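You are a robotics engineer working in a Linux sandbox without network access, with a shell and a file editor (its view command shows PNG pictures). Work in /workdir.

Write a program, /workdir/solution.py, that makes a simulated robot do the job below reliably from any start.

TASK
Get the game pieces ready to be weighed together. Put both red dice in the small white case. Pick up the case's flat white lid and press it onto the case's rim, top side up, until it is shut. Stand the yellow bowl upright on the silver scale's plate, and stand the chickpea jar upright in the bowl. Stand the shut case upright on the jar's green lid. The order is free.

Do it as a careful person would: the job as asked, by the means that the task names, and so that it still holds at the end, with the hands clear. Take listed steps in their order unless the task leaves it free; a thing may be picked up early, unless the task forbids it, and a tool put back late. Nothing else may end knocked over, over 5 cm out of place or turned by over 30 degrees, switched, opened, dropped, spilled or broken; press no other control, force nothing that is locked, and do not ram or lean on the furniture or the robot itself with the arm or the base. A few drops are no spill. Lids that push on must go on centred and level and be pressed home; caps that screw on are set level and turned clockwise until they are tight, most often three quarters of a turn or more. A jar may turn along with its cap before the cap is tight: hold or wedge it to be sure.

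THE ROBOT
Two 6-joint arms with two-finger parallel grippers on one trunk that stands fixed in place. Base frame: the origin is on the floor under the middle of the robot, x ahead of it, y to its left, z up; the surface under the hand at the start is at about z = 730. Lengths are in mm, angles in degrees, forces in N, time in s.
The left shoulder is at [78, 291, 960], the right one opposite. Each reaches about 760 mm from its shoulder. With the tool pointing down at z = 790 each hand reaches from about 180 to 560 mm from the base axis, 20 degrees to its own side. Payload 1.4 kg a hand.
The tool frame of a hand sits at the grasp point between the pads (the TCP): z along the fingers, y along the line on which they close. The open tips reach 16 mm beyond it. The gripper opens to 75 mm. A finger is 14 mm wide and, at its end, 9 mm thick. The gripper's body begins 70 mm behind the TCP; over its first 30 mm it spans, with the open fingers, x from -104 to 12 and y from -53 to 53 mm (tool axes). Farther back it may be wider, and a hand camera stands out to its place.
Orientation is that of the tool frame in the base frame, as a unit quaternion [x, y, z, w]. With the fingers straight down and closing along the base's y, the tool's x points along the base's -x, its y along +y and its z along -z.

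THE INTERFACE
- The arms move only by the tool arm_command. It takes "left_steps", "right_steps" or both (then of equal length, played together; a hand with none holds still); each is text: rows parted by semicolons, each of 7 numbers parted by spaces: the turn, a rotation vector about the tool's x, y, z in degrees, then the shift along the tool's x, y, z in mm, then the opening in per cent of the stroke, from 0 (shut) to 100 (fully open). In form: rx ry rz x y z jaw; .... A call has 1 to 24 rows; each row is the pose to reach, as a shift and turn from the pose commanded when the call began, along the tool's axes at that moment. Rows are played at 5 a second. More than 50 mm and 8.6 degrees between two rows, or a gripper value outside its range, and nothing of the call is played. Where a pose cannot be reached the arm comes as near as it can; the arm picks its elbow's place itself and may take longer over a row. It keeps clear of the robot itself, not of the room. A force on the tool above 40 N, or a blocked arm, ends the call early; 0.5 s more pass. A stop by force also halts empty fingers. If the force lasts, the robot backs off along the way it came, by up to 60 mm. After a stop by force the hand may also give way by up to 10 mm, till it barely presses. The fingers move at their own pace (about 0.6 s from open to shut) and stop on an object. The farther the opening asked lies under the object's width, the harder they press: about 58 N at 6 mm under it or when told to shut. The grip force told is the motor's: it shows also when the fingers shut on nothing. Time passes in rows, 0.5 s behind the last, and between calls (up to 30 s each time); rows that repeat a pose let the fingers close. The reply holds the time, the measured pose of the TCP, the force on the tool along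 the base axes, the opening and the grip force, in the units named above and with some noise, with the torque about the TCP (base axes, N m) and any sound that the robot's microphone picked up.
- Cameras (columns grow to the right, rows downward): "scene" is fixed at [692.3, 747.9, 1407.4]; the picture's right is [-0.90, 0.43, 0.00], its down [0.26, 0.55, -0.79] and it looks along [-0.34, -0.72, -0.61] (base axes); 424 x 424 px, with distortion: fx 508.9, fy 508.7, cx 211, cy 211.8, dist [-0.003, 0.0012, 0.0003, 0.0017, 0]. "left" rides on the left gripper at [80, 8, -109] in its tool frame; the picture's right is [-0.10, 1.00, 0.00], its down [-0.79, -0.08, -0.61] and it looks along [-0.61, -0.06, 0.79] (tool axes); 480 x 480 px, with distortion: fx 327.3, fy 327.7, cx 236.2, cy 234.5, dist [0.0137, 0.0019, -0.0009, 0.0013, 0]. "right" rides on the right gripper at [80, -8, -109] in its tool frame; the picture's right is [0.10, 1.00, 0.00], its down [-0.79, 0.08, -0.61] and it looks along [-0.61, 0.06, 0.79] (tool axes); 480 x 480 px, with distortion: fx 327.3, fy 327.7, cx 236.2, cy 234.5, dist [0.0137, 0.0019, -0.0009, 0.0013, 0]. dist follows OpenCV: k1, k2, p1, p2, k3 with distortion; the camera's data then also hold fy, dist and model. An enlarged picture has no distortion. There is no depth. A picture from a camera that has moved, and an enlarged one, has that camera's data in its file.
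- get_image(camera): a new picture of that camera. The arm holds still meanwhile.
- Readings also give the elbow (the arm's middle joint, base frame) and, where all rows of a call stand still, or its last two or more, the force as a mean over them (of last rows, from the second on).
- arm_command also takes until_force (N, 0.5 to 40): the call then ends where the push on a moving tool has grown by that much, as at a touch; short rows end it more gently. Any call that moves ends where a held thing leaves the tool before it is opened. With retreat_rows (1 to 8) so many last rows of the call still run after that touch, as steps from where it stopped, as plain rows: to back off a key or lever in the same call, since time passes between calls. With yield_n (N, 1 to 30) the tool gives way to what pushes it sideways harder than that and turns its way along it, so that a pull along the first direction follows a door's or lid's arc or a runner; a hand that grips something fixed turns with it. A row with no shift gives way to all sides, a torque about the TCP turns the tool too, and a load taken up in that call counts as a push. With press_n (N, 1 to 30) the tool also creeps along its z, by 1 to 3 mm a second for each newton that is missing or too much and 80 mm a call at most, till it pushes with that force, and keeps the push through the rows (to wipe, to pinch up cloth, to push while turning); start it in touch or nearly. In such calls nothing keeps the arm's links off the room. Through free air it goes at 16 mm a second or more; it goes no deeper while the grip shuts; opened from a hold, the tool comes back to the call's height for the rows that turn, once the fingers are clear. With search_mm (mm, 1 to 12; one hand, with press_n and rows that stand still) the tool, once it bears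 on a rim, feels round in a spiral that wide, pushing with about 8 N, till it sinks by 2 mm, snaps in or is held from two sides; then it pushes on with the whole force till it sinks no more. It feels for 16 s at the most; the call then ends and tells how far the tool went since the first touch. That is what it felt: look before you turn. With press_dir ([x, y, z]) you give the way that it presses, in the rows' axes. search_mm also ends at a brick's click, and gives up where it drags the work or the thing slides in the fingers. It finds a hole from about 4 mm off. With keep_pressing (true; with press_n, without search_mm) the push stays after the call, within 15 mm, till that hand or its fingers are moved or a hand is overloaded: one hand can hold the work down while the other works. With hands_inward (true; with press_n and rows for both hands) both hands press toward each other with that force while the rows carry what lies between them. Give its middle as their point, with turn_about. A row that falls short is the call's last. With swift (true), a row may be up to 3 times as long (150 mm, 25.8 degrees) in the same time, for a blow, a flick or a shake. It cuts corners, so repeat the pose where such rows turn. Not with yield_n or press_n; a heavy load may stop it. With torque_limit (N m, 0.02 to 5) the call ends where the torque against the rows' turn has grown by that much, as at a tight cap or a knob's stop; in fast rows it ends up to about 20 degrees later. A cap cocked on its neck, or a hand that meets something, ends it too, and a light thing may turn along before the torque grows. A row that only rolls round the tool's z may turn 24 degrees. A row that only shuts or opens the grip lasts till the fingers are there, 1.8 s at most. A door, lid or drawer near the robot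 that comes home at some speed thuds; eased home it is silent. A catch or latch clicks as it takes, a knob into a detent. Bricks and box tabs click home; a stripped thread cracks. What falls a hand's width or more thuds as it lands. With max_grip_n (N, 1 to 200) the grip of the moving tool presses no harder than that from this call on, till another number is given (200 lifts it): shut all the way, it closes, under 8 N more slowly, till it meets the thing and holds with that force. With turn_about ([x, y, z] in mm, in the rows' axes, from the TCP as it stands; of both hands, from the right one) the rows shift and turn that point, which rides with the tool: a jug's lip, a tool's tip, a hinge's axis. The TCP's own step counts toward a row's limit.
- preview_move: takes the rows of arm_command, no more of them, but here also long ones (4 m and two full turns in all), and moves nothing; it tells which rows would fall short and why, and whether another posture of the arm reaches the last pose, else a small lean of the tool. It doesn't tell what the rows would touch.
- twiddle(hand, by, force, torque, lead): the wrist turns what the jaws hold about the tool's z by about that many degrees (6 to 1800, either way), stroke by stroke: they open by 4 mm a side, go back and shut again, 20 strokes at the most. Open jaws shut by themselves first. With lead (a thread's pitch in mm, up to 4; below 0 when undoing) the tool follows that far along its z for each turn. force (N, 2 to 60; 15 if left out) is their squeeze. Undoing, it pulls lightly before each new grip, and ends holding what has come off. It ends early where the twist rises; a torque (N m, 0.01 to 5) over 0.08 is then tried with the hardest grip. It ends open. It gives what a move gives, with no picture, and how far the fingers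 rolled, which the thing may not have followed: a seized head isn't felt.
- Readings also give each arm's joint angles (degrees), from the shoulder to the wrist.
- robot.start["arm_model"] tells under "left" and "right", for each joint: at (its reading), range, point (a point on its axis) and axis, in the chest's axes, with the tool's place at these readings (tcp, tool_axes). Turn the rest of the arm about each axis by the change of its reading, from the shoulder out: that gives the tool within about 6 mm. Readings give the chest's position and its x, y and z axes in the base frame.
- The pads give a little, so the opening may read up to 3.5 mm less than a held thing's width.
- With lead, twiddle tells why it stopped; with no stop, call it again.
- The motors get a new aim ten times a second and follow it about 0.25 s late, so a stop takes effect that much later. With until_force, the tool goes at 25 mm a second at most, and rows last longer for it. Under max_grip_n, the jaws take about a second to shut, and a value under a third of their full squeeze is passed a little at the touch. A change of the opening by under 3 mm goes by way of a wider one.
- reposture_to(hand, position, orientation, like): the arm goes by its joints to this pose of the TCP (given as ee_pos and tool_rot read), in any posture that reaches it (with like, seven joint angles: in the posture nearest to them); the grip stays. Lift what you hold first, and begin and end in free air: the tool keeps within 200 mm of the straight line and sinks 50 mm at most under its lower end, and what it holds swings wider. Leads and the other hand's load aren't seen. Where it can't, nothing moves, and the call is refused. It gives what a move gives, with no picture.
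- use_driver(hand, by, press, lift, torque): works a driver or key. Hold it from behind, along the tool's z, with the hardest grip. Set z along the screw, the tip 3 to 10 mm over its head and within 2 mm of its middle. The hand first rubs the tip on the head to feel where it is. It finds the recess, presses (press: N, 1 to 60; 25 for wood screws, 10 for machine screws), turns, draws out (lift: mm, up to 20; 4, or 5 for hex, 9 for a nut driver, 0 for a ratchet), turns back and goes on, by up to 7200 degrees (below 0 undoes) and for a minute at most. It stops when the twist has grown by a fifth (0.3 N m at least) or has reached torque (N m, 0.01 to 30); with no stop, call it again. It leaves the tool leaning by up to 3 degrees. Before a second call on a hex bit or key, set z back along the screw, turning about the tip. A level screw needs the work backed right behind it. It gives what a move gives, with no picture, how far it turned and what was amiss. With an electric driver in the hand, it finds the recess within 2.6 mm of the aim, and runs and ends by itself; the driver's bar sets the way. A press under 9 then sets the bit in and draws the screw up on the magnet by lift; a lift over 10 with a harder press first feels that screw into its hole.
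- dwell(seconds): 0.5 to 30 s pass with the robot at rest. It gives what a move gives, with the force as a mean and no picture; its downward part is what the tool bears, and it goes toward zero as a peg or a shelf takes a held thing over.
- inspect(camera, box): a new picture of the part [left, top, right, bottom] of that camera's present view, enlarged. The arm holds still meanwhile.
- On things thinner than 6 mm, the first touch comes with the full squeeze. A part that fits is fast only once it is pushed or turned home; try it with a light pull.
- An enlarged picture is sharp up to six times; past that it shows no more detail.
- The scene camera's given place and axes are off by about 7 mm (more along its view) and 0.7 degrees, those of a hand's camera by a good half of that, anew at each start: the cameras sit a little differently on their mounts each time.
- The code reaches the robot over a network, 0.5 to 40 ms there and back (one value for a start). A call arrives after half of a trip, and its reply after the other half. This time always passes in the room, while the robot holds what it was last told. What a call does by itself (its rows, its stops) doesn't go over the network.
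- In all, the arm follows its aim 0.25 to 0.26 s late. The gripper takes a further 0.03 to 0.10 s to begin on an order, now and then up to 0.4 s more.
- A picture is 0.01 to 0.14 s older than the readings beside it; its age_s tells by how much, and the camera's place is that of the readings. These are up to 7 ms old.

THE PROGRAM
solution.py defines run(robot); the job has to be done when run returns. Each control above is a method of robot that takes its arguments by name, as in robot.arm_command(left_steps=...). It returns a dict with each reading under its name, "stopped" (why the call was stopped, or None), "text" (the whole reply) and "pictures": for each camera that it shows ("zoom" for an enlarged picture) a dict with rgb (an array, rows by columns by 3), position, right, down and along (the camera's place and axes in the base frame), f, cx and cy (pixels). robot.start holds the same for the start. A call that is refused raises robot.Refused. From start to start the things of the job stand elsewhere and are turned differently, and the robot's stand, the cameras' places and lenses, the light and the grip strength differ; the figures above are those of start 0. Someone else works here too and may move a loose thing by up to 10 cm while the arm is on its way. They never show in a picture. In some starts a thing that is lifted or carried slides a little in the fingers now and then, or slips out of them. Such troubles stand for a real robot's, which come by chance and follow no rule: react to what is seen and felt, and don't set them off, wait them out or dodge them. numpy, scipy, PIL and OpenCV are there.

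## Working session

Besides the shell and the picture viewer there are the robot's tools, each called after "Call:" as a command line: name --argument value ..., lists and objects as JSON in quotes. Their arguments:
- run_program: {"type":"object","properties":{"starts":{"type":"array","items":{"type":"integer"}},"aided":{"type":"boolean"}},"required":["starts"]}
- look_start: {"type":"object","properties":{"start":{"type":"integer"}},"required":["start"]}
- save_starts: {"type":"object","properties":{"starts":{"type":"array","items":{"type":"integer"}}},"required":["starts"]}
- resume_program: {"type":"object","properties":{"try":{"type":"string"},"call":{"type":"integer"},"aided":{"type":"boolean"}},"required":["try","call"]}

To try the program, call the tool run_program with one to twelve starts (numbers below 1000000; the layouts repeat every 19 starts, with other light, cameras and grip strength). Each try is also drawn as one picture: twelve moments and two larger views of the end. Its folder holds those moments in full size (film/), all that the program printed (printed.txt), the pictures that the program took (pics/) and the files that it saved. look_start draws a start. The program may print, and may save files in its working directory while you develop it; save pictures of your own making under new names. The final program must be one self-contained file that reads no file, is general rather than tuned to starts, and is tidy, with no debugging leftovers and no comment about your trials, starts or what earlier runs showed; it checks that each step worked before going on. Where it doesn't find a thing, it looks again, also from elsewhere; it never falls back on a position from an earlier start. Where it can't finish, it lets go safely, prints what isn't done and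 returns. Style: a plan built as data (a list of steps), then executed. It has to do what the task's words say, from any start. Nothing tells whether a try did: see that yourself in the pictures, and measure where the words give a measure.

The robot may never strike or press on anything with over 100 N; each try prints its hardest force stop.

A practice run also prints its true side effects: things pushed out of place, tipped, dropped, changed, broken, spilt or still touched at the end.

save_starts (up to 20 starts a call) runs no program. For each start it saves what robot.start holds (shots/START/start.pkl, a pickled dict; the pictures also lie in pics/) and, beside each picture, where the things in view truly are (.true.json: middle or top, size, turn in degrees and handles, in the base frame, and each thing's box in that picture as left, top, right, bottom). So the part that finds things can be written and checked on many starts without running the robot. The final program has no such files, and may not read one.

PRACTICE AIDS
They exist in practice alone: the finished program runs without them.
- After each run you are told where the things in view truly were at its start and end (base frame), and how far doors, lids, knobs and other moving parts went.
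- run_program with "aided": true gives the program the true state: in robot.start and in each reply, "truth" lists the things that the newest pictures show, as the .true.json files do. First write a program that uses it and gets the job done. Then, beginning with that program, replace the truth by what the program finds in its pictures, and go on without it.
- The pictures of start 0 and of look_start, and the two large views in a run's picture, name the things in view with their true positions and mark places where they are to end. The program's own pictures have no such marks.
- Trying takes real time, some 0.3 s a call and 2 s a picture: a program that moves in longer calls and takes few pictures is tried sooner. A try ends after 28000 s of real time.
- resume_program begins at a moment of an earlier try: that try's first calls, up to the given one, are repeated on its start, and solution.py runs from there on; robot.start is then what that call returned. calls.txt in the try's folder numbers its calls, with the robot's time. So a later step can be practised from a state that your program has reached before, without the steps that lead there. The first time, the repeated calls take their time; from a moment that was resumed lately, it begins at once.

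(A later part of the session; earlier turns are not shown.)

```bash
cd /workdir; cat src/90_plan.py src/70_eyes.py src/40_chain.py
```

```text
# ---------------------------------------------------------------- the steps

def turned_seats(place, step):
    return [upright(place, yaw) for yaw in range(0, 360, step)]


def put_die_in(job, name, support):
    """Lets a die go just over the case's mouth, the fingers staying out of it; then it may lie nowhere else."""
    leans = [np.zeros(3)] + [axis * lean for axis in np.eye(3)[:2] for lean in (-30, -15, 15, 30)]
    seat = Seat(support, [frame @ pose(turn(lean)) @ pose(None, -8 * UP) for lean in leans
                          for frame in turned_seats(UP * (CASE_HEIGHT + 10), 90)], 40)
    job.fetch(name, seat)
    arm, goal = job.working, job.bring(seat)
    job.home_in(goal, seat, 12, 1.5)
    arm.lower(goal(1))
    debug.truth(name, support)
    if norm(arm.miss(goal(0))[:2]) > 4 or not arm.holds(job.grasp.width):
        arm.settle(goal(25), 4)
        raise Trouble(f"the {name} is not over the case's mouth")
    job.let_go(arm.width() + 6)
    arm.settle(shifted(arm.pose(), 50 * UP), 8, 10)
    if not job.eyes.look(arm.side, support)[support]:
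        job.belief.forget(support)
    for picture in (job.eyes.views[arm.side], job.eyes.picture("scene")):
        if job.eyes.search(name, picture, TABLE):
            raise Trouble(f"the {name} lies outside the case")
    debug.truth("die", "case")


def press_lid_on(job, name, support):
    """Sets the lid over the rim and presses until it snaps home."""
    seat = Seat(support, turned_seats(UP * LID_SEAT, 180), 50)
    job.fetch(name, seat)
    arm, goal = job.working, job.bring(seat)
    arm.settle(goal(32), 2.5)
    job.eyes.look(arm.side, support, name)
    job.home_in(goal, seat, 18, 0.8)
    arm.heard.clear()
    arm.lower(goal(2))
    arm.bear(14, "snap")
    debug.truth(name, support)
    if "snap" not in arm.heard:
        arm.relax()
        arm.settle(goal(30), 4, 6)
        raise Trouble("the lid did not snap home")
    arm.bear(10)
    arm.relax()
    job.let_go(job.grasp.opening)
    job.belief.things[support].kind = "shut case"
    job.belief.loosen(support, 2 * STANDING)
    job.withdraw()
    debug.truth(name, support)
    if not job.eyes.look(arm.side, support)[support]:
        job.belief.forget(support)


def stand_on(job, name, support, place, rise, leeway):
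    """Stands a thing upright at a place on its support, and sees that it stays within some mm of it."""
    seat = Seat(support, turned_seats(place, 10), rise)
    job.fetch(name, seat)
    job.set_down(seat)
    frame = job.confirm(name, support)
    debug("  stands", frame[:3, 3] - place, tilt(frame))
    if norm(frame[:3, 3] - place) > leeway or tilt(frame) > 7:
        raise Trouble(f"the {name} stands badly on the {support}")


def stand_bowl(job, name, support):
    """The bowl goes on the plate's middle, or a little nearer where the stack would be at arm's length."""
    scale = job.belief.pose(support)
    middle = apply(scale, PLATE_MIDDLE)
    back = min(((arm.chain.points[0] - middle) * [1, 1, 0] for arm in job.arms.values()), key=norm)
    shift = back / norm(back) * np.clip(norm(back) - 660, 0, 22)
    stand_on(job, name, support, PLATE_MIDDLE + scale[:3, :3].T @ shift, 40, 18)


def stand_jar(job, name, support):
    stand_on(job, name, support, UP * BOWL_FLOOR, 75, 12)


def stand_case(job, name, support):
    stand_on(job, name, support, UP * JAR_HEIGHT, 32, 12)


Step = namedtuple("Step", "words action thing support after")
PLAN = [
    Step("put the first die in the case", put_die_in, "die 1", "case", ()),
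    Step("put the second die in the case", put_die_in, "die 2", "case", ()),
    Step("press the lid onto the case", press_lid_on, "lid", "case", ("die 1", "die 2")),
    Step("stand the bowl on the scale", stand_bowl, "bowl", "scale", ()),
    Step("stand the jar in the bowl", stand_jar, "jar", "bowl", ("bowl",)),
    Step("stand the case on the jar", stand_case, "case", "jar", ("lid", "jar")),
]
ATTEMPTS = 5


def attempt(robot, job, action, *arguments):
    """Runs an action and gives its trouble, if any; it leaves the hands fit to go on."""
    try:
        action(*arguments)
        return None
    except (Trouble, robot.Refused) as trouble:
        print("  trouble:", trouble)
        try:
            job.recover()
        except (Trouble, robot.Refused) as further:
            print("  trouble:", further)
        return trouble


def run(robot):
    job, done = Job(robot), set()
    attempt(robot, job, job.survey)
    for step in PLAN:
        if done.issuperset(step.after):
            print(step.words)
            for _ in range(ATTEMPTS):
                trouble = attempt(robot, job, job.find, [step.thing, step.support]) \
                    or attempt(robot, job, step.action, job, step.thing, step.support)
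                if trouble is None:
                    done.add(step.thing)
                if trouble is None or isinstance(trouble, Missing):
                    break
            if job.working and job.working.load:
                attempt(robot, job, job.put_away)
    for arm in job.arms.values():
        attempt(robot, job, job.park, arm)
    undone = [step.words for step in PLAN if step.thing not in done]
    print("not done: " + "; ".join(undone) if undone else "the job is done")
# ---------------------------------------------------------------- looking

FOUND_DOUBT = np.array([5, 5, 0.01, 0.01, 0.01, 9])
FINE = ("die", "lid", "case")
RIVAL_YAWS = {"die": (0, 22, 45, 67), "scale": (0, 180)}
HELD_DRIFT = np.array([0.7, 0.2, 0.7, 0.3, 1.0, 0.3])
HELD_SLIDE = np.array([6, 1, 6, 2, 10, 2])


class Eyes:
    """Takes pictures and feeds them to the belief."""

    def __init__(self, robot, belief):
        self.robot, self.belief = robot, belief
        self.views = {camera: Picture(camera, data) for camera, data in robot.start["pictures"].items()}

    def picture(self, camera):
        self.views[camera] = Picture(camera, self.robot.get_image(camera=camera)["pictures"][camera])
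        return self.views[camera]

    def close_up(self, camera, names, margin=12):
        """An enlarged picture of the place where some things are thought to be, if that is in view."""
        view, into, corners = self.views[camera], inverse(self.belief.camera(camera)[0]), []
        for name in names:
            shape = self.belief.things[name].shape
            seen = apply(into @ self.belief.pose(name), UP * shape.height / 2)
            middle = view.project(seen)
            if seen[2] > 40 and 0 < middle.min() and middle.max() < view.size:
                radius = (np.hypot(shape.radius, shape.height / 2) + margin) * view.focus[0] / seen[2]
                corners += [middle - radius, middle + radius]
        if not corners:
            return None
        low, high = np.min(corners, 0), np.max(corners, 0)
        side = int(np.clip((high - low).max(), view.size / 6, view.size - 2))
        left, top = np.clip((low + high - side) / 2, 0, view.size - side).astype(int).tolist()
        reply = self.robot.inspect(camera=camera, box=[left, top, left + side, top + side])
        return Picture(camera, reply["pictures"]["zoom"])

    def recognise(self, picture, name):
        """Sights a thing, allowing for a nudge or a slide in the fingers if it isn't just where it was."""
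        belief, held = self.belief, self.belief.things[name].holder
        belief.loosen(name, HELD_DRIFT if held else 0.25 * STANDING)
        verdict = belief.sight(picture, name)
        debug.note(name, verdict)
        if verdict == 0:
            saved = belief.snapshot()
            belief.loosen(name, HELD_SLIDE if held else 7 * STANDING)
            verdict = belief.sight(picture, name, CERTAIN)
            debug.note("(again)", verdict)
            if not verdict:
                belief.restore(saved)
        return verdict

    def study(self, picture, names=None):
        """Sights the known things in a picture, the large ones first; gives each one's verdict."""
        if picture is None:
            return {}
        things = self.belief.things
        names = sorted(names or self.belief.known(), key=lambda name: -things[name].shape.radius)
        verdicts = {name: self.recognise(picture, name) for name in names}
        debug.flush(picture)
        return verdicts

    def look(self, camera, *wanted):
        """Looks with one camera, and closer at small or missed things among the wanted; gives the verdicts."""
        if camera not in SIDES:
            if not any(self.belief.share(self.views[camera], name) > 0.3 for name in wanted):
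                return {}
            return self.study(self.close_up(camera, wanted), wanted)
        verdicts = self.study(self.picture(camera))
        for name in wanted:
            if verdicts[name] == 0 or verdicts[name] and self.belief.things[name].kind in FINE:
                verdicts[name] = self.study(self.close_up(camera, [name]), [name]).get(name) or verdicts[name]
        return verdicts

    def crowded(self, name, frame):
        """Whether another thing already stands at a place."""
        belief, shape = self.belief, self.belief.things[name].shape
        for other in belief.known():
            taken = belief.things[other].shape
            apart = norm((belief.pose(other) - frame)[:2, 3])
            if other != name and not belief.things[other].holder and abs(belief.pose(other)[2, 3] - frame[2, 3]) < 5 \
                    and apart < 0.5 * (shape.radius + taken.radius) + 12:
                return True
        return False

    def search(self, name, picture, height):
        """Looks for a thing all over a picture; a find counts only if a close-up bears it out."""
        belief, camera, kind = self.belief, picture.camera, self.belief.things[name].kind
        eye, saved = belief.camera(camera)[0], belief.snapshot()
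        guesses = red_spots(picture, eye, height) if kind == "die" \
            else candidates(picture, SHAPES[kind], eye, height, belief.screens(camera, name))
        for guess in guesses:
            if self.crowded(name, guess):
                continue
            belief.spot(name, camera, guess, FOUND_DOUBT)
            closer, trials = self.close_up(camera, [name], 20), []
            for yaw in RIVAL_YAWS.get(kind, (0,)) if closer else ():
                belief.restore(saved)
                belief.spot(name, camera, guess @ upright([0, 0, 0], yaw), FOUND_DOUBT)
                trials.append((belief.sight(closer, name) or 0, belief.snapshot()))
                debug.note(f"search {name}", trials[-1][0])
            quality, state = max(trials, key=lambda trial: trial[0], default=(0, saved))
            debug.flush(picture)
            if quality >= CERTAIN:
                belief.restore(state)
                return True
            belief.restore(saved)
        return False
# ---------------------------------------------------------------- kinematics

MOVING = [0, 1, 3, 4, 5, 6]
SPRINGS = np.array([80, 80, 80, 10, 10, 10])          # N m per radian


def angle_about(axis, start, end):
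    across = (axis[0] * (start[1] * end[2] - start[2] * end[1]) + axis[1] * (start[2] * end[0] - start[0] * end[2])
              + axis[2] * (start[0] * end[1] - start[1] * end[0]))
    return np.degrees(np.arctan2(across, start @ end - (start @ axis) * (end @ axis)))


class Chain:
    """An arm's joints: a turntable, three parallel hinges, a side swing and a roll."""

    def __init__(self, start, side):
        model, chest = start["arm_model"][side], np.array(start["chest position"])
        self.home, self.range = np.array(model["at"])[MOVING], np.array(model["range"])[MOVING]
        self.points, axes = np.array(model["point"])[MOVING] + chest, np.array(model["axis"])[MOVING]
        self.axes = axes / np.linalg.norm(axes, axis=1)[:, None]
        self.tool = pose(Rotation.from_matrix(np.array(model["tool_axes"]).T).as_matrix(), model["tcp"] + chest)
        self.wrist = self.points[5] + self.axes[5] * ((self.points[4] - self.points[5]) @ self.axes[5])

    def forward(self, joints):
        """The tool's pose, and each joint's axis and a point on it."""
        rotation, shift, axes, points = np.eye(3), np.zeros(3), [], []
        for axis, point, angle in zip(self.axes, self.points, joints - self.home):
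            axes.append(rotation @ axis)
            points.append(rotation @ point + shift)
            rotation = rotation @ turn(axis * angle)
            shift = points[-1] - rotation @ point
        return pose(rotation, shift) @ self.tool, np.array(axes), np.array(points)

    def pose(self, joints):
        return self.forward(joints)[0]

    def jacobian(self, joints):
        tool, axes, points = self.forward(joints)
        return np.vstack([np.radians(np.cross(axes, tool[:3, 3] - points)).T, axes.T])

    def solve(self, tool, stretch=False):
        """The joints for a pose of the tool; where the arm is too short, None or its full stretch."""
        axes, points, motion = self.axes, self.points, tool @ inverse(self.tool)
        wrist = apply(motion, self.wrist)
        base = angle_about(axes[0], self.wrist - points[0], wrist - points[0])
        back = turn(-base * axes[0])
        wrist, rotation = points[0] + back @ (wrist - points[0]), back @ motion[:3, :3]
        pointing, ahead = rotation @ axes[5], np.cross(axes[1], axes[4])
        ahead = ahead * np.sign(ahead @ axes[5])
        sideways = np.clip(pointing @ axes[1], -1, 1)
        swung = ahead * np.sqrt(1 - sideways ** 2) + axes[1] * sideways
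        swing, pitch = angle_about(axes[4], axes[5], swung), angle_about(axes[1], ahead, pointing)
        rest = (turn(pitch * axes[1]) @ turn(swing * axes[4])).T @ rotation
        roll = angle_about(axes[5], axes[4], rest @ axes[4])
        reach = wrist - turn(pitch * axes[1]) @ (self.wrist - points[3]) - points[1]
        upper, lower = points[2] - points[1], points[3] - points[2]
        cosine = (reach @ reach - upper @ upper - lower @ lower) / (2 * norm(upper) * norm(lower))
        if abs(cosine) > 1 and not stretch:
            return None
        bent = angle_about(axes[1], upper, lower)
        elbow = np.sign(bent) * np.degrees(np.arccos(np.clip(cosine, -1, 1))) - bent
        shoulder = angle_about(axes[1], upper + turn(elbow * axes[1]) @ lower, reach)
        joints = self.home + [base, shoulder, elbow, pitch - shoulder - elbow, swing, roll]
        middle = self.range.mean(1)
        return middle + (joints - middle + 180) % 360 - 180

    def room(self, joints):
        """Degrees left to the nearest end of a joint's range."""
        if joints is None:
            return -np.inf
        return min((joints - self.range[:, 0]).min(), (self.range[:, 1] - joints).min())

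    def give(self, joints, force):
        """How far the joints' aims have to lead for the tool to push with a force."""
        return np.degrees(np.degrees(self.jacobian(joints)[:3].T) @ force / 1000 / SPRINGS)

    def torques(self, joints, payload):
        """Gravity's torque on each joint in N m, from rough masses."""
        tool, axes, points = self.forward(joints)
        masses = [(2, points[2], 1.3), (3, points[3], 1.0), (5, points[5], 0.5),
                  (6, apply(tool, [-45, 0, -85]), 0.6), (6, tool[:3, 3], payload)]
        result = np.zeros(6)
        for carriers, place, mass in masses:
            arms = place - points[:carriers]
            result[:carriers] += 0.0098 * mass * (arms[:, 0] * axes[:carriers, 1] - arms[:, 1] * axes[:carriers, 0])
        return result
```

```bash
cd /workdir; cat src/50_belief.py
```

```text
# ---------------------------------------------------------------- what is known, and how well

SCENE_DOUBT = [5, 5, 8, 0.5, 0.5, 0.5]
MOUNT_DOUBT = [3, 3, 3.5, 0.3, 0.3, 0.3]
BASE_DOUBT = [3.5, 3.5, 3.5, 0.3, 0.6, 0.1]
JOINT_DOUBT = [0.6, 0.8, 0.8, 2.5, 1.7, 2.4]
SAG_DOUBT = [0.001, 0.07, 0.1, 0.4, 0.4, 0.4]
PLAY_DOUBT = np.array([0.3, 0.3, 0.3, 0.5, 0.5, 0.5])
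TABLE_MIDDLE = np.array([400, 240, TABLE + 60])
PLAUSIBLE, CERTAIN = 0.5, 0.62          # shares of a shape's edge points that a picture must bear out
STANDING = np.array([1, 1, 0.01, 0.01, 0.01, 1])


class Thing:
    """A thing's pose is in the base frame, or in the tool frame of the hand that holds it."""

    def __init__(self, kind):
        self.kind, self.frame, self.holder = kind, None, None

    @property
    def shape(self):
        return SHAPES[self.kind]


class Belief:
    """A Kalman filter over the cameras' mounts, the joints' reading errors and the things' poses."""

    def __init__(self, start, things):
        self.things = {name: Thing(kind) for name, kind in things.items()}
        self.chains = {side: Chain(start, side) for side in SIDES}
        doubts = {"scene": SCENE_DOUBT, **{name: np.zeros(6) for name in things}}
        for side in SIDES:
            doubts.update({(side, "mount"): MOUNT_DOUBT, (side, "base"): BASE_DOUBT, (side, "offset"): JOINT_DOUBT,
                           (side, "sag"): SAG_DOUBT, (side, "play"): PLAY_DOUBT})
        self.slots = {key: slice(6 * i, 6 * i + 6) for i, key in enumerate(doubts)}
        self.state = np.zeros(6 * len(doubts))
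        self.spread = np.diag(np.concatenate(list(doubts.values())) ** 2.0)
        self.footings = {side: self.footing(side) for side in SIDES}
        self.joints, self.readings, self.openings = {}, {}, {}
        self.payloads = dict.fromkeys(SIDES, 0.0)
        self.read(start)
        self.scene = Picture("scene", start["pictures"]["scene"]).given
        self.mounts = {side: inverse(self.readings[side]) @ Picture(side, start["pictures"][side]).given
                       for side in SIDES}

    def read(self, reply):
        """Takes in a reply's readings; the joints' play is partly forgotten as they move."""
        for side, chain in self.chains.items():
            joints = np.array(reply[side + "_joint angles"])[MOVING]
            reading = pose(Rotation.from_quat(reply[side + "_tool_rot"]).as_matrix(), reply[side + "_ee_pos"])
            if side in self.joints:
                if np.abs(twist_between(reading, self.readings[side])).max() < 0.25:
                    joints, reading = self.joints[side], self.readings[side]
                moved = np.abs(joints - self.joints[side])
                kept = np.exp(-(moved + 0.3 * moved.max()) / 25)
                slot = self.slots[side, "play"]
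                self.state[slot] *= kept
                self.spread[slot] *= kept[:, None]
                self.spread[:, slot] *= kept
                self.spread[slot, slot] += np.diag(PLAY_DOUBT ** 2 * (1 - kept ** 2))
            self.joints[side], self.readings[side] = joints, reading
            self.openings[side] = reply[side + "_gripper_width"]

    def part(self, key):
        return self.state[self.slots[key]]

    def picker(self, key):
        result = np.zeros((6, len(self.state)))
        result[:, self.slots[key]] = np.eye(6)
        return result

    def joint_errors(self, side, joints):
        """The matrix that gives the true joint angles less the read ones from the state."""
        load = self.chains[side].torques(joints, self.payloads[side])
        return (self.picker((side, "offset")) + self.picker((side, "play"))
                + load[:, None] * self.picker((side, "sag")))

    def footing(self, side):
        """The twist of a whole arm per unit of the state.

        The readings are taken to be about right in the middle of the table, whatever the joints' offsets.
        """
        chain = self.chains[side]
        slope = chain.jacobian(chain.solve(tool_pose(TABLE_MIDDLE * [1, SIDES[side], 1], 0, 90)))
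        slope[3:] = 0
        return self.picker((side, "base")) - slope @ self.picker((side, "offset"))

    def hand_at(self, side, reading, joints):
        """The true pose of a tool at some reading, and its twist per unit of the state."""
        chain, errors = self.chains[side], self.joint_errors(side, joints)
        true = joints + errors @ self.state
        frame = nudged(reading, twist_between(chain.pose(joints), chain.pose(true)))
        slope = lever(frame[:3, 3] - TABLE_MIDDLE * [1, SIDES[side], 1]) @ self.footings[side]
        return nudged(frame, slope @ self.state), slope + chain.jacobian(true) @ errors

    def hand(self, side):
        return self.hand_at(side, self.readings[side], self.joints[side])

    def reading_for(self, side, frame):
        """What the motors read when the tool is truly at this pose."""
        reading = frame
        for _ in range(3):
            joints = self.chains[side].solve(reading, stretch=True)
            reading = nudged(reading, twist_between(self.hand_at(side, reading, joints)[0], frame))
        return reading

    def riding(self, side, local, key):
        hand, slope = self.hand(side)
        frame = hand @ nudged(local, self.part(key))
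        return frame, lever(frame[:3, 3] - hand[:3, 3]) @ slope + both(hand[:3, :3]) @ self.picker(key)

    def camera(self, camera):
        if camera in SIDES:
            return self.riding(camera, self.mounts[camera], (camera, "mount"))
        frame = self.scene @ nudged(np.eye(4), self.part("scene"))
        return frame, both(self.scene[:3, :3]) @ self.picker("scene")

    def target(self, name):
        if name in SIDES:
            return self.hand(name)
        thing = self.things[name]
        if thing.holder:
            return self.riding(thing.holder, thing.frame, name)
        return nudged(thing.frame, self.part(name)), self.picker(name)

    def pose(self, name):
        return self.target(name)[0]

    def relation(self, origin, target):
        """One located frame in the axes of another, with its twist per unit of the state."""
        (base, base_slope), (frame, slope) = origin, target
        slope = both(base[:3, :3].T) @ (slope - lever(frame[:3, 3] - base[:3, 3]) @ base_slope)
        return inverse(base) @ frame, slope

    def doubt(self, name, other):
        """The standard deviations of one pose against another."""
        slope = self.relation(self.target(other), self.target(name))[1]
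        return np.sqrt(np.diag(slope @ self.spread @ slope.T))

    def put(self, name, frame, doubt, holder=None):
        """Starts afresh with a thing at a pose in the base frame."""
        thing, slot = self.things[name], self.slots[name]
        thing.holder, thing.frame = holder, inverse(self.pose(holder)) @ frame if holder else frame
        self.state[slot] = self.spread[slot] = self.spread[:, slot] = 0
        self.spread[slot, slot] = np.diag(np.square(doubt))

    def loosen(self, name, doubt):
        slot = self.slots[name]
        self.spread[slot, slot] += np.diag(np.square(doubt))

    def correct(self, relation, measured, information):
        """Takes in a measured pose; `relation` gives the expected one for the present state."""
        prior = self.state.copy()
        for _ in range(3):
            expected, slope = relation()
            gain = self.spread @ slope.T @ np.linalg.solve(
                np.eye(6) + information @ slope @ self.spread @ slope.T, information)
            self.state = prior + gain @ (twist_between(expected, measured) + slope @ (self.state - prior))
        self.spread -= gain @ slope @ self.spread
        self.spread = (self.spread + self.spread.T) / 2

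    def touch(self, side, height):
        """Takes in that a hand's lowest fingertip rests on a level surface."""
        tips = np.vstack([(FINGER[0] + [0, self.openings[side] / 2, 0]) * [1, sign, 1] for sign in (-1, 1)])
        tip = pose(None, tips[apply(self.pose(side), tips)[:, 2].argmin()])

        def relation():
            hand, slope = self.hand(side)
            return hand @ tip, lever(hand[:3, :3] @ tip[:3, 3]) @ slope

        measured = relation()[0]
        debug("   touch", round(measured[2, 3] - height, 1))
        measured[2, 3] = height
        self.correct(relation, measured, np.diag([0, 0, 1 / 1.5 ** 2, 0, 0, 0]))

    def screens(self, camera, name):
        """Everything that may stand between a camera and the named thing, in camera axes."""
        view, result = inverse(self.camera(camera)[0]), []
        for other, thing in self.things.items():
            if other != name and thing.frame is not None:
                frame = view @ self.pose(other)
                if frame[2, 3] > -thing.shape.radius and not (other == "bowl" and self.in_bowl(name)):
                    result += [Screen(frame, planes, 1.0 if other == "scale" else -0.7) for planes in thing.shape.hulls]
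        for side, chain in self.chains.items():
            hand, own = view @ self.pose(side), side == camera
            held = name in self.things and self.things[name].holder == side
            if name != side:
                result += [Screen(hand @ pose(None, [0, sign * self.openings[side] / 2, 0]), planes,
                                  -1.0 if own or held else -4)
                           for sign, hulls in FINGER_HULLS.items() for planes in hulls]
            result.append(Screen(hand, PALM_HULL, -1 if own else -8))
            if not own:
                result += [Screen(hand, WRIST_HULL, -8), Screen(hand, CAMERA_HULL, -5)]
                _, axes, points = chain.forward(self.joints[side])
                for start, end in (points[1:3], points[2:4]):
                    along = (end - start) / norm(end - start)
                    link = pose(np.column_stack([np.cross(axes[1], along), axes[1], along]), start)
                    result.append(Screen(view @ link, LINK_HULL, -5))
        return result

    def in_bowl(self, name):
        return name in self.known() and norm((self.pose(name) - self.pose("bowl"))[:2, 3]) < BOWL_RADIUS

    def expectation(self, camera, name):
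        """A thing's shape and pose as a camera should see it, its slope, and what may hide it."""
        shape = open_fingers(self.openings[name]) if name in SIDES else self.things[name].shape
        return shape, *self.relation(self.camera(camera), self.target(name)), self.screens(camera, name)

    def share(self, picture, name):
        """How much of a thing's outline a camera should have in view."""
        shape, frame, _, screens = self.expectation(picture.camera, name)
        return traces_of(picture, shape, frame, screens, 30)[1]

    def spot(self, name, camera, frame, doubt):
        """Starts afresh with a thing that a camera shows on the ray toward this pose."""
        self.put(name, frame, [150, 150, *doubt[2:]])
        seen = inverse(self.camera(camera)[0]) @ frame
        ray, information = seen[:3, 3] / norm(seen[:3, 3]), np.zeros((6, 6))
        information[:3, :3] = (np.eye(3) - np.outer(ray, ray)) / doubt[0] ** 2
        self.correct(lambda: self.relation(self.camera(camera), self.target(name)), seen, information)

    def sight(self, picture, name, least=PLAUSIBLE):
        """Looks for a thing, or a hand's fingers, where it is expected, and learns from the fit.

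        Gives the fit's quality if it is there, 0 if it is not, None if too little of it is in view.
        """
        shape, frame, slope, screens = self.expectation(picture.camera, name)
        traces, share = traces_of(picture, shape, frame, screens, 30)
        if share < 0.25 or shape.radius * picture.focus[0] / norm(frame[:3, 3]) < 7:
            return None
        floor = np.r_[np.array([0.15, 0.15, 0.4]) + norm(frame[:3, 3]) * np.array([3e-4, 3e-4, 0.004 + 0.12 / shape.radius]),
                      np.full(3, 0.25 + 12 / shape.radius)]
        aim = both(Rotation.align_vectors([frame[:3, 3] / norm(frame[:3, 3])], [UP])[0].as_matrix())
        floor = aim @ np.diag(floor ** 2) @ aim.T
        spread = slope @ self.spread @ slope.T
        fit = fit_shape(picture, shape, frame, spread + floor, screens)
        debug.last = fit, share, -1
        if fit is None or fit.count < 12 or fit.quality < least:
            return 0.0 if share > 0.5 else None
        information = np.linalg.solve(np.eye(6) + fit.information @ floor, fit.information)
        miss = twist_between(frame, fit.frame)
        strain = miss @ np.linalg.solve(np.eye(6) + information @ spread, information) @ miss
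        debug.last = fit, share, strain
        if strain > 45:
            return 0.0
        self.correct(lambda: self.relation(self.camera(picture.camera), self.target(name)), fit.frame, information)
        return fit.quality

    def snapshot(self):
        return copy.deepcopy((self.state, self.spread, self.joints, self.readings,
                              [(thing.frame, thing.holder) for thing in self.things.values()]))

    def restore(self, snapshot):
        self.state, self.spread, self.joints, self.readings, places = copy.deepcopy(snapshot)
        for thing, place in zip(self.things.values(), places):
            thing.frame, thing.holder = place

    def suppose(self, side, frame):
        """Sets an arm as if it stood at a pose, to judge the view from there."""
        self.readings[side] = self.reading_for(side, frame)
        self.joints[side] = self.chains[side].solve(self.readings[side], stretch=True)

    def known(self):
        return [name for name, thing in self.things.items() if thing.frame is not None]

    def forget(self, name):
        self.things[name].frame = self.things[name].holder = None
```

```bash
cd /workdir; cat src/30_vision.py; cat dev/dg.sh; cat dev/t_plan.py; cat dev/dbg.py
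```

```text
# ---------------------------------------------------------------- edges in pictures

# Points along one edge: on the thing, in the picture, and the outward normal there.
Trace = namedtuple("Trace", "edge points pixels normals")
Screen = namedtuple("Screen", "frame planes shrink")
Fit = namedtuple("Fit", "frame information quality count")


class Picture:
    def __init__(self, camera, data):
        self.camera, self.rgb, self.size = camera, data["rgb"], data["rgb"].shape[0]
        self.focus = np.array([data["f"], data.get("fy", data["f"])])
        self.centre = np.array([data["cx"], data["cy"]])
        self.lens = np.array(data.get("dist", np.zeros(5)))
        axes = np.column_stack([data["right"], data["down"], data["along"]])
        self.given = pose(Rotation.from_matrix(axes).as_matrix(), data["position"])
        self.cache = {}

    def project(self, points):
        flat = points[..., :2] / np.maximum(points[..., 2:], 5)
        if self.lens.any():
            k1, k2, p1, p2 = self.lens[:4]
            x, y = flat[..., 0], flat[..., 1]
            r = np.minimum(x * x + y * y, 2)
            gain = 1 + k1 * r + k2 * r * r
            flat = np.stack([x * gain + 2 * p1 * x * y + p2 * (r + 2 * x * x),
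                             y * gain + p1 * (r + 2 * y * y) + 2 * p2 * x * y], -1)
        return flat * self.focus + self.centre

    def rays(self, pixels):
        flat = (np.asarray(pixels, float) - self.centre) / self.focus
        return np.concatenate([flat, np.ones_like(flat[..., :1])], -1)

    def channel(self, colour, blur=0.8):
        if (colour, blur) not in self.cache:
            r, g, b = cv2.split(cv2.GaussianBlur(self.rgb.astype(np.float32), (0, 0), blur))
            total = r + g + b + 40
            if colour == "grey":
                image = np.sqrt(total / 100)
            elif colour == "dark red":
                image = self.channel("red", blur) - 0.3 * self.channel("grey", blur)
            else:
                excess = {"red": r - np.maximum(g, b), "yellow": np.minimum(r, g) - b,
                          "green": g - (r + b) / 2}[colour]
                image = 2 * excess / total
            self.cache[colour, blur] = image
        return self.cache[colour, blur]

    def slopes(self, colour, blur):
        """The colour's gradient, softly limited to length one, as two flat arrays."""
        if (colour, blur, "slopes") not in self.cache:
            image = self.channel(colour, blur)
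            x, y = (cv2.Sobel(image, cv2.CV_32F, a, 1 - a) * (blur / 4) for a in (1, 0))
            size = np.hypot(x, y) + (0.025 if colour == "grey" else 0.06)
            x, y = x / size, y / size
            for part in (x, y):
                part[[0, -1]] = part[:, [0, -1]] = 0
            self.cache[colour, blur, "slopes"] = x.ravel(), y.ravel()
        return self.cache[colour, blur, "slopes"]

    def agreement(self, trace, pixels, blur):
        """How well the gradient at these pixels suits the trace's edge, from -1 to 1."""
        x, y = self.slopes(trace.edge.colour, blur)
        whole = np.clip(np.rint(pixels).astype(np.int32), 0, self.size - 1)
        at = whole[..., 1] * self.size + whole[..., 0]
        x, y, (nx, ny) = x[at], y[at], trace.normals.T.astype(np.float32)
        across = x * nx + y * ny
        across = -trace.edge.sign * across if abs(trace.edge.sign) == 1 else np.abs(across)
        return across - np.abs(x * ny - y * nx)

    def offsets(self, trace, reach, blur):
        """How far along each normal the nearest clear edge lies, and its weight."""
        span = int(np.ceil(reach)) + 1
        steps = np.arange(-span - 3, span + 4, dtype=float)
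        along = trace.normals[:, ::-1] * [1, -1]
        grid = trace.pixels[:, None] + steps[:, None] * trace.normals[:, None]
        image, value = self.channel(trace.edge.colour, blur), 0
        for side in (-1.5, 0, 1.5):
            where = (grid + side * along[:, None]).astype(np.float32)
            value = value + cv2.remap(image, where, None, cv2.INTER_LINEAR,
                                      borderMode=cv2.BORDER_REPLICATE) / 3
        if trace.edge.sign == 2:
            step = (value[:, :-6] + value[:, 6:]) / 2 - value[:, 3:-3]
        else:
            step = value[:, 2:-4] - value[:, 4:-2]
            step = step * trace.edge.sign if trace.edge.sign else np.abs(step)
        steps, middle = steps[4:-4], step[:, 1:-1]
        peak = (middle >= step[:, :-2]) & (middle > step[:, 2:]) & (middle > 0.011)
        merit = np.where(peak, np.sqrt(np.abs(middle)) * np.exp(-0.8 * (steps / reach) ** 2), 0)
        rows, best = np.arange(len(merit)), merit.argmax(1)
        before, top, after = (step[rows, best + k] for k in range(3))
        found = merit.max(1) > 0
        fine = np.where(found, 0.5 * (before - after) / np.minimum(before - 2 * top + after, -1e-9), 0)
        return steps[best] + fine, np.where(found, np.abs(top) / (np.abs(top) + 0.03), 0)


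def traces_of(picture, shape, frame, screens=(), count=90, border=4):
    """The visible edges of a shape at a pose in the camera's axes, and their share of all."""
    eye, traces, total = inverse(frame)[:3, 3], [], 0
    screens = [(inverse(s.frame)[:3, 3], inverse(s.frame) @ frame, s) for s in screens]
    for edge in shape.edges:
        corners = edge.points
        seen = apply(frame, corners)
        level = edge.kind in ("face", "brow")
        if seen[:, 2].min() < 15 or level and eye[2] - corners[0, 2] < 0.15 * norm(eye - corners[0]):
            continue
        flat = picture.project(seen)
        a = cv2.convexHull(flat.astype(np.float32), returnPoints=False).ravel() \
            if edge.kind == "solid" else np.arange(len(corners))
        b = np.roll(a, -1)
        outward = np.sign((flat[a, 0] * flat[b, 1] - flat[b, 0] * flat[a, 1]).sum())
        if edge.kind == "line":
            a, b = a[:-1], b[:-1]
        run = flat[b] - flat[a]
        length = np.hypot(*run.T) + 1e-9
        ends = np.r_[0, np.cumsum(length)]
        number = int(np.clip(ends[-1] / 2.5, 8, count))
        spots = (np.arange(number) + 0.5) * ends[-1] / number
        piece = np.searchsorted(ends, spots) - 1
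        part = ((spots - ends[piece]) / length[piece])[:, None]
        a, b = a[piece], b[piece]
        points = corners[a] * (1 - part) + corners[b] * part
        pixels = picture.project(apply(frame, points))
        normals = outward * run[piece][:, ::-1] * [1, -1] / length[piece][:, None]
        keep = np.ones(number, bool)
        if edge.kind == "brow":
            side = (corners[b] - corners[a])[:, [1, 0]] * [1, -1]
            keep = (side * (eye - points)[:, :2]).sum(1) > 0.2 * norm(eye) * np.hypot(*side.T)
        elif edge.kind == "solid" and len(shape.hulls) > 1:
            beyond = points + 0.5 * (points - eye) * (edge.colour == "grey")
            for planes in shape.hulls:
                keep &= ~screened(planes, eye, beyond, 0.4)
        total += keep.sum()
        keep &= ((pixels > border) & (pixels < picture.size - 1 - border)).all(1)
        for screen_eye, into, screen in screens:
            if keep.any():
                keep &= ~screened(screen.planes, screen_eye, apply(into, points), screen.shrink)
        if keep.any():
            traces.append(Trace(edge, points[keep], pixels[keep], normals[keep]))
    return traces, sum(len(t.points) for t in traces) / max(total, 1)


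def shift_scores(picture, traces, shifts, blur):
    """The traces' mean agreement with the picture at each of some shifts."""
    traces = [t for t in traces if t.edge.sign != 2] or traces
    total = sum(picture.agreement(t, t.pixels + shifts[:, None], blur).sum(1) for t in traces)
    return total / sum(len(t.points) for t in traces)


def best_shift(picture, shape, frame, spread, screens):
    """Slides the outline over the part of the picture that `spread` allows; gives a twist."""
    middle = apply(frame, UP * shape.height / 2)
    depth, zoom = middle[2], picture.focus[0] / middle[2]
    moves = zoom * np.array([[1, 0, -middle[0] / depth], [0, 1, -middle[1] / depth]])
    moves = moves @ lever(middle - frame[:3, 3])[:3]
    window = moves @ spread @ moves.T + np.eye(2) * 0.5
    reach = np.minimum(3.5 * np.sqrt(np.diag(window)), 170)
    rest = spread - spread @ moves.T @ np.linalg.solve(window, moves @ spread)
    size = max(shape.radius, shape.height / 2) * zoom
    warp = size * np.sqrt(rest[2, 2] / depth ** 2 + np.radians(1) ** 2 * np.trace(rest[3:, 3:]) / 2)
    blur = min((1.0, 1.6, 2.5, 4.0), key=lambda b: abs(b - max(0.6 * warp, reach.max() / 40)))
    traces = traces_of(picture, shape, frame, screens, 36, -reach.max() / 2)[0]
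    if reach.max() < 3.5 or not traces:
        return np.zeros(6), reach.max()
    axes = [np.arange(-(r // blur), r // blur + 1) * blur for r in reach]
    shifts = np.stack(np.meshgrid(*axes), -1).reshape(-1, 2)
    strain = (shifts @ np.linalg.inv(window) * shifts).sum(1)
    shifts, strain = shifts[strain < 14], strain[strain < 14]
    shift = shifts[np.argmax(shift_scores(picture, traces, shifts, blur) - 0.008 * strain)]
    return spread @ moves.T @ np.linalg.solve(window, shift), min(max(2 * warp, 1.5 * blur), 18)


def fit_shape(picture, shape, frame, spread, screens=()):
    """Fits a shape to the picture's edges, from a pose in camera axes with covariance `spread`."""
    twist, reach = best_shift(picture, shape, frame, spread, screens)
    prior = np.linalg.inv(spread + np.eye(6) * 1e-4)
    zoom = picture.focus[0] / frame[2, 3]
    noise, finest = np.hypot(0.4, 0.2 * zoom), max(2.0, 0.8 * zoom)
    stages = [r for r in (18, 12, 8, 8, 5.5, 5.5, 4, 3) if finest < r <= max(reach * 1.3, 4)]
    for reach in stages + [finest] * 3:
        current = nudged(frame, twist)
        traces = traces_of(picture, shape, current, screens)[0]
        if not traces:
            return None
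        measured = [picture.offsets(t, reach, 0.8 if reach < 7 else 1.6) for t in traces]
        offset, weight = (np.concatenate(column) for column in zip(*measured))
        seen = apply(current, np.vstack([t.points for t in traces]))
        normal = np.vstack([t.normals for t in traces]) * picture.focus / seen[:, 2:]
        slope = np.c_[normal, -(normal * seen[:, :2]).sum(1) / seen[:, 2]]
        rows = np.c_[slope, np.radians(np.cross(seen - current[:3, 3], slope))]
        step = np.zeros(6)
        for _ in range(4):
            miss = offset - rows @ step
            trust = weight / (1 + (miss / (0.45 * reach)) ** 2) ** 2 / (3 * noise ** 2 + 0.1 * reach ** 2)
            information = rows.T @ (rows * trust[:, None])
            step = np.linalg.solve(information + prior, rows.T @ (trust * offset) - prior @ twist)
        twist = twist + step
    straight = np.concatenate([
        picture.agreement(t, t.pixels + t.normals * (o - 1.5 * (t.edge.sign == 2))[:, None], 1.0) > 0.03
        for t, (o, _) in zip(traces, measured)])
    good = (weight > 0) & straight & (np.abs(miss) < 0.55 * finest)
    free = np.linalg.solve(information + 1e-3 * prior, rows.T @ (trust * miss))
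    return Fit(nudged(frame, twist + free), information, good.mean(), int(good.sum()))


def ground(picture, camera, pixel, height):
    """Where a pixel's ray meets a level, if that is anywhere near the robot's reach."""
    ray = camera[:3, :3] @ picture.rays(pixel)
    if ray[2] > -0.15:
        return None
    place = camera[:3, 3] + ray * (height - camera[2, 3]) / ray[2]
    return place if 0 < place[0] < 1050 and abs(place[1]) < 850 else None


def red_spots(picture, camera, height):
    """The places of red patches of a die's size on a level surface, the reddest first."""
    redness, found = picture.channel("red"), []
    count, labels, stats, middles = cv2.connectedComponentsWithStats(
        cv2.morphologyEx((redness > 0.2).astype(np.uint8), cv2.MORPH_CLOSE, np.ones((3, 3), np.uint8)))
    for label in range(1, count):
        place = ground(picture, camera, middles[label], height + 8)
        if place is not None:
            side = 16 * picture.focus[0] / apply(inverse(camera), place)[2]
            peak = redness[labels == label].max()
            if 0.2 < stats[label, cv2.CC_STAT_AREA] / side ** 2 < 3 and peak > 0.3:
                found.append((peak, upright(place - 8 * UP, 0)))
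    return [frame for _, frame in sorted(found, key=lambda f: -f[0])[:5]]


def candidates(picture, shape, camera, height, screens):
    """The likeliest upright poses of a shape on a level surface, anywhere in a picture."""
    view, found, cell = inverse(camera), [], 60
    for u in range(cell // 2, picture.size + cell // 2, cell):
        for v in range(cell // 2, picture.size + cell // 2, cell):
            middle = ground(picture, camera, [u, v], height + shape.height / 2)
            if middle is None:
                continue
            size = shape.radius * picture.focus[0] / apply(view, middle)[2]
            blur = 1.0 if size < 20 else 1.6 if size < 35 else 2.5 if size < 60 else 4.0
            span = np.arange(-cell / 2, cell / 2, max(blur, 1.5))
            shifts = np.stack(np.meshgrid(span, span), -1).reshape(-1, 2)
            best = (0.0, None, 0)
            for yaw in np.arange(0, shape.period or 1, 15):
                frame = view @ upright(middle - UP * shape.height / 2, yaw)
                traces = traces_of(picture, shape, frame, (), 28, -cell)[0]
                if traces:
                    scores = shift_scores(picture, traces, shifts, blur)
                    best = max(best, (scores.max(), shifts[scores.argmax()], yaw), key=lambda b: b[0])
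            middle = None if best[1] is None else ground(picture, camera, best[1] + [u, v], height + shape.height / 2)
            if middle is not None:
                found.append((best[0], upright(middle - UP * shape.height / 2, best[2])))
    fits, loose = [], both(view[:3, :3]) @ np.diag([6, 6, 4, 1, 1, 7])
    for _, frame in sorted(found, key=lambda f: -f[0])[:14]:
        fit = fit_shape(picture, shape, view @ frame, loose @ loose.T, screens)
        if fit and fit.quality > 0.4 and traces_of(picture, shape, view @ frame, screens)[1] > 0.4:
            fits.append((fit.quality, frame))
    result = []
    for _, frame in sorted(fits, key=lambda f: -f[0]):
        if all(norm(twist_between(frame, other)) > 15 for other in result):
            result.append(frame)
    return result[:3]
#!/bin/bash
# dg.sh run [from-regex] [lines]
grep -v "^found\|search .*-0\.[0-9]*/[01]\.[0-9]/-1$" /workdir/runs/$1/debug.txt | awk -v p="${2:-put the}" '$0~p{f=1} f' | cut -c1-175 | head -${3:-70}
from lib import *
import time,json,types
for s in eval(sys.argv[1]):
    st=pickle.load(open(f'/workdir/shots/{s}/start.pkl','rb'));J=Job(types.SimpleNamespace(start=st));B=J.belief;t0=time.time();tr=[]
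    for f in glob.glob(f'/workdir/shots/{s}/pics/*.true.json'):
        x=json.load(open(f));tr+=[t for t in (x['things'] if isinstance(x,dict) else x) if not any(t['name']==u['name'] and t.get('centre')==u.get('centre') for u in tr)]
    for n,f in truth_poses(tr).items():B.put(n,f,STANDING);J.ground.append(f[:2,3])
    out=[]
    def go(n,seat):
        c=J.choose(n,B.pose(n),seat)
        if not c:
            for k,rest in enumerate(itertools.islice(J.rests(n),24)):
                c=J.choose(n,J.goals(rest)[0],seat);f=c and J.choose(n,B.pose(n),rest)
                if f:out.append(f'RELAY{k}{f[0].side[0]}{rest.frames[0][:2,3]}');B.put(n,J.goals(rest)[0],STANDING);break
            else:out.append(n+' FAIL');return
        a,g=c;p=a.polar(B.pose(n)@g.frame);h=[h for _,k,h in J.placings(a,inverse(g.frame),seat) if a.reaches(h,10)][0];q=a.polar(h)
        out.append(f"{n}:{a.side[0]} p{60+p[5]:.0f} c{g.cost:.0f} {p[0]:.0f}/{p[3]:.0f}>{q[0]:.0f}/{q[3]:.0f} e{a.chain.solve(h,True)[2]:.0f}")
    for d in ('die 1','die 2'):go(d,Seat('case',[f@pose(turn(l))@pose(None,-8*UP) for l in [np.zeros(3)]+[a*l for a in np.eye(3)[:2] for l in (-30,-15,15,30)] for f in turned_seats(UP*81,90)],40));B.forget(d)
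    go('lid',Seat('case',turned_seats(UP*65,180),50));B.forget('lid');B.things['case'].kind='shut case'
    def so(job,n,sup,place,rise,lee):go(n,Seat(sup,turned_seats(place,10),rise));B.put(n,B.pose(sup)@upright(place,0),STANDING)
    import lib;lib.stand_on=so
    stand_bowl(J,'bowl','scale');stand_jar(J,'jar','bowl');stand_case(J,'case','jar')
    print(s,' | '.join(out),round(time.time()-t0),flush=True)
class Debug:
    robot=None;notes=[];last=(None,0,-1);quiet=False;lines=None
    def __call__(s,*a):
        if s.quiet:return
        if s.lines is None:s.lines=open('debug.txt','w')
        print(*a,file=s.lines,flush=True)
    def note(s,name,v):
        if v is not None:
            f,sh,st=s.last;s.notes.append(f"{name}{'+' if v else '-'}{f.quality if f else 0:.2f}/{sh:.1f}/{st:.0f}")
    def flush(s,p):
        s(f"   #{s.robot.count-1 if s.robot else 0} {p.camera[0]}",' '.join(s.notes));s.notes=[]
    def heard(s,r):
        if r.get('heard'):s('  HEARD',r['heard'])
    def truth(s,*names):
        R=s.robot
        if R is None or 'truth' not in R.start:return
        B=R.belief;key={'die':'dice','lid':'small case lid','case':'small case','jar':'chickpea jar','bowl':'bowl','scale':'kitchen scale'}
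        tr=R._r.get_image(camera='scene')['truth'];out=[]
        for n in names:
            for t in tr:
                if t['name']==key[n.split()[0]]:
                    e=''
                    if n in B.known():
                        f=B.pose(n);h={'jar':54,'case':35.3,'lid':5}.get(n,B.things[n].shape.height/2);e=apply(f,UP*h)-t['centre']
                        if norm(e)>40 and 'die' in n:continue
                        e=f"err {e.round(1)}"
                    out.append(f"{n} {[int(v) for v in t['centre']]} yaw {t['yaw']:.0f} tilt {t['tilt']} {e}")
        s('   TRUTH',' | '.join(out))
debug=Debug()
_print=print
def print(*a,**k):
    _print(*a,**k)
    if not k:debug(*a)
```

```bash
cd /workdir; bash dev/dg.sh 014_start8 "put the first" 140
```

```text
put the first die in the case
pick die 1 right [301.9  -4.  751.8 -34.2  -0.   40.   -0. ]
   #9 r scale+0.78/0.4/2 lid+0.91/0.9/1 case+0.91/1.0/3 die 1+0.59/1.0/3
   #10 r die 1+0.76/1.0/4
   #11 r lid+0.78/0.7/6 case+0.80/0.8/3 die 1-0.49/1.0/-1 (again)-0.51/1.0/-1
   #12 r die 1+0.86/1.0/3
  at grasp [ 1.2  0.6  1.  -0.2 -0.3  0.6] [ 2.9  0.2 -0.6]
   TRUTH die 1 [364, -326, 738] yaw -130 tilt 0 err [-2.9  3.  -0. ]
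  width 14.6
   #13 r lid+0.83/0.8/1 case+0.75/0.7/2
   TRUTH die 1 [361, -327, 771] yaw -130 tilt 0 err [-2.   2.8  0. ]
   #14 r scale+0.81/0.7/2 lid+0.93/0.4/1 case+0.79/0.8/1
   #15 r case+0.89/0.8/5
   #16 r scale+0.84/0.7/2 lid+0.88/0.5/1 case+0.72/0.7/7
   #17 r case+0.81/0.7/3
   TRUTH case [399, -258, 765] yaw 172 tilt 0 err [-2.   3.   0.3] | die 1 [398, -258, 825] yaw -98 tilt 1 err [-0.7  2.5 -1.4]
   lower 4 [ 1.3  0.  -0.3  0.1 -0.1 -0.1] [-0.2 -0.3  0.8]
   TRUTH die 1 [397, -258, 813] yaw -98 tilt 0 err [-1.3  2.9 -0.7] | case [399, -258, 765] yaw 172 tilt 0 err [-2.   3.   0.3]
   #18 r scale+0.80/0.7/3 lid+0.99/0.6/1 case+0.85/0.7/5
   #19 r case+0.83/0.7/3
   TRUTH die [251, -331, 738] yaw 46 tilt 0  | die [406, -259, 742] yaw -106 tilt 0  | case [399, -258, 765] yaw 172 tilt 0 err [-1.9  2.9  0.3]
put the second die in the case
pick die 2 right [189.8  -8.8 751.8  57.    0.   40.    0. ]
   #21 r die 2+0.67/1.0/5
   #22 r die 2+0.70/1.0/2
   #23 r die 2+0.86/1.0/5
   #24 r die 2+0.77/1.0/2
  at grasp [-2.3  0.4  0.1 -0.2  0.6 -0. ] [1.3 1.3 3.3]
   TRUTH die 2 [251, -331, 738] yaw 46 tilt 0 err [-3.4  1.6 -0. ]
  width 14.4
   #25 r 
   TRUTH die 2 [249, -331, 772] yaw 46 tilt 0 err [-2.7  1.4  0.1]
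   #26 r scale+0.82/0.8/2 lid+0.86/0.5/1 case+0.83/0.7/2 die 2+0.73/0.4/2
   #27 r case+0.92/0.7/4
   #28 r die 2+0.82/0.4/4
   #29 r scale+0.83/0.7/2 lid+0.95/0.4/1 case+0.65/0.7/2
   #30 r case+0.90/0.7/3
   TRUTH case [399, -258, 765] yaw 172 tilt 0 err [-2.3  2.5  0.3] | die 2 [397, -256, 824] yaw -8 tilt 1 err [-1.3  1.4 -1.4]
   lower 5 [ 0.9  0.2  1.3  0.1 -0.4 -0.2] [-4.7 -1.   2. ]
   TRUTH die 2 [397, -257, 812] yaw -8 tilt 1 err [-1.2  1.3 -1.2] | case [399, -258, 765] yaw 172 tilt 0 err [-2.3  2.5  0.3]
   #31 r scale+0.83/0.7/2 lid+0.97/0.6/1 case+0.81/0.7/1
   #32 r case+0.86/0.7/5
   TRUTH die [392, -256, 742] yaw 157 tilt 180  | die [408, -262, 742] yaw -106 tilt 0  | case [398, -258, 765] yaw 172 tilt 0 err [-1.5  2.7  0.3]
press the lid onto the case
pick lid right [441.9   3.  747.5  -3.1  -0.   30.   -0. ]
   #34 r lid+0.88/1.0/2
   #35 r lid+0.81/1.0/2
   #36 r lid+0.83/1.0/0
   #37 r lid+0.77/1.0/2
  at grasp [-0.1  0.1 -0.3  0.1  0.3 -0.1] [-1.2  0.   1.9]
   TRUTH lid [506, -280, 735] yaw -180 tilt 0 err [-2.4  2.9 -0. ]
   bear 2 0.8 [-4.   0.4  5.3] []
   touch -0.0
  width 40.2
   #38 r lid+0.83/0.9/0
   #39 r lid+0.80/0.9/2
   TRUTH lid [504, -279, 766] yaw 180 tilt 0 err [-1.3  2.3  0.3]
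   #40 r scale+0.84/0.8/0 lid+0.85/0.9/1 case+0.72/0.6/1
   #41 r case+0.55/0.6/1
   #42 r lid+0.63/0.9/1
   #43 r scale+0.83/0.8/1 lid+0.78/0.9/1 case+0.51/0.6/3
   #44 r case+0.57/0.6/1
   #45 r lid+0.61/0.9/0
   #46 r scale+0.83/0.7/2 lid+0.80/0.9/0 case+0.50/0.4/3
   #47 r case+0.60/0.4/3
   #48 r lid+0.62/0.9/0
   TRUTH case [398, -258, 765] yaw 172 tilt 0 err [-1.   2.6  0.3] | lid [398, -257, 817] yaw 172 tilt 1 err [-1.2  1.6  0.6]
   lower 5 [ 0.8  0.3 -0.   0.1 -0.1  0. ] [0.8 0.1 0.5]
  HEARD snap
   bear 6 3.4 [-1.8 -0.3 10.8] ['snap']
   TRUTH lid [398, -257, 800] yaw 172 tilt 0 err [-1.2  1.4 -1.3] | case [398, -257, 765] yaw 172 tilt 0 err [-1.   1.6  0.3]
   bear 0 0.0 [-1.8 -0.3 10.8] ['snap']
   TRUTH lid [398, -258, 800] yaw 172 tilt 0  | case [398, -258, 765] yaw 172 tilt 0 err [-1.   2.6  0.3]
   #49 r scale+0.81/0.7/1 case+0.86/1.0/1
stand the bowl on the scale
pick bowl right [311.3 -34.3 780.6   0.6 -16.6  29.8  -4.5]
   #50 r scale+0.52/0.8/6 bowl+0.88/0.8/1
   #51 r scale+0.54/0.6/3 bowl+0.79/0.7/0
  at grasp [-0.5  0.8 -0.6  0.1  0.  -0.3] [0.  0.  1.5]
   TRUTH bowl [284, -533, 758] yaw -66 tilt 0 err [-2.6  2.1 -0. ]
  width 2.9
   #52 r scale+0.57/0.4/5 bowl+0.76/0.5/6
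   TRUTH bowl [288, -534, 790] yaw -61 tilt 3 err [-4.6  1.5  1.8]
   #53 r scale+0.78/0.7/1 bowl+0.57/0.5/1
   #54 s bowl+0.82/0.5/2
   #55 r scale+0.75/0.8/1 bowl+0.57/0.5/2
   TRUTH scale [485, -489, 739] yaw -180 tilt 0 err [-0.4  3.1 -0. ] | bowl [486, -507, 793] yaw -39 tilt 1 err [-0.4  2.9 -0.4]
   lower 6 [ 0.4  0.3  0.3  0.3 -0.  -0.1] [0.7 0.2 1.7]
   bear 1 1.1 [ 1.1 -0.1  3.1] ['snap']
   TRUTH bowl [484, -507, 776] yaw -39 tilt 1 err [-0.5  2.7 -0.7]
   TRUTH bowl [484, -507, 776] yaw -39 tilt 0 err [-0.6  2.2  0. ]
   #56 r scale+0.74/0.7/1 bowl+0.96/0.9/0
   #57 s bowl+0.92/0.7/1
  stands [ 0.8 -0.3 -0.1] 0.48686540211770146
stand the jar in the bowl
pick jar right [618.7  10.9 840.4   4.6   0.  -10.   -0. ]
   #58 r jar+0.78/0.9/1
   #59 r jar+0.74/0.8/2
  at grasp [-0.7  0.8 -0.2 -0.   0.3 -0.4] [-8.2 -2.7  0.3]
   TRUTH jar [678, -184, 784] yaw 93 tilt 0 err [-2.8  3.4 -0. ]
  width 55.8
   #60 r jar+0.75/0.8/0
   TRUTH jar [674, -182, 811] yaw 93 tilt 1 err [-2.1  0.9  1.7]
   #61 r bowl+0.97/0.4/0 jar+0.50/0.8/1
   #62 s bowl+0.86/0.8/0 jar+0.73/0.7/1
   #63 r bowl+1.00/0.3/0 jar+0.60/0.8/3
   TRUTH bowl [484, -507, 776] yaw -39 tilt 0 err [-0.1  3.  -0.1] | jar [485, -507, 822] yaw 52 tilt 1 err [-1.1  2.8  2. ]
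   lower 9 [-2.3  0.7 -1.6  0.2  0.6  0.1] [-2.3  1.7  1.5]
   bear 1 0.7 [ 0.4 -1.2  3.8] ['snap']
   TRUTH jar [489, -508, 809] yaw 52 tilt 0 err [-1.7  2.5  0.7]
   TRUTH jar [489, -508, 809] yaw 52 tilt 0 err [-1.2  1.9 -0.1]
   #64 r bowl+1.00/0.4/0 jar+0.85/0.9/1
   #65 s bowl+0.89/0.9/2 jar+0.73/1.0/4
  stands [ 2.6 -2.4 -0. ] 0.17411122040585741
stand the case on the jar
pick case right [334.5   7.6 796.7 -14.3   0.   10.    0. ]
   #66 r scale+0.76/0.8/1 case+0.85/1.0/1
   #67 r scale+0.78/0.8/1 case+0.80/1.0/2
  at grasp [-0.8  1.1  0.1  0.2  0.   0.1] [-1.8  0.3  2.3]
   TRUTH case [398, -258, 765] yaw 172 tilt 0 err [-1.1  1.6  0.3]
  width 40.3
   #68 r scale+0.77/0.8/1 case+0.73/0.9/2
   TRUTH case [397, -258, 798] yaw 172 tilt 1 err [-2.1  1.5  1.3]
   #69 r bowl+0.94/0.4/0 jar+0.75/0.7/0 case+0.63/1.0/2
   #70 s jar+0.67/0.8/2
   #71 r bowl+0.97/0.4/0 jar+0.78/0.7/1 case+0.64/0.9/1
   TRUTH jar [489, -508, 809] yaw 52 tilt 0 err [-0.7  1.9 -0.2] | case [489, -507, 917] yaw 152 tilt 2 err [-0.9  1.9  0.4]
   lower 6 [-0.9  0.4 -1.4  0.2  0.9 -0.2] [ 5.4 -1.9  4.1]
   bear 0 0.0 [ 5.4 -1.9  4.1] ['snap']
   TRUTH case [491, -508, 902] yaw 152 tilt 1 err [-0.3  1.4  0.4]
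   TRUTH case [491, -508, 902] yaw 152 tilt 0 err [-0.3  1.8 -0.9]
   #72 r bowl+0.94/0.4/1 jar+0.72/0.7/0 case+0.90/1.0/1
   #73 s jar+0.66/0.8/2 case+0.88/1.0/3
  stands [1.2 1.1 0.3] 0.23185093799331383
the job is done
```

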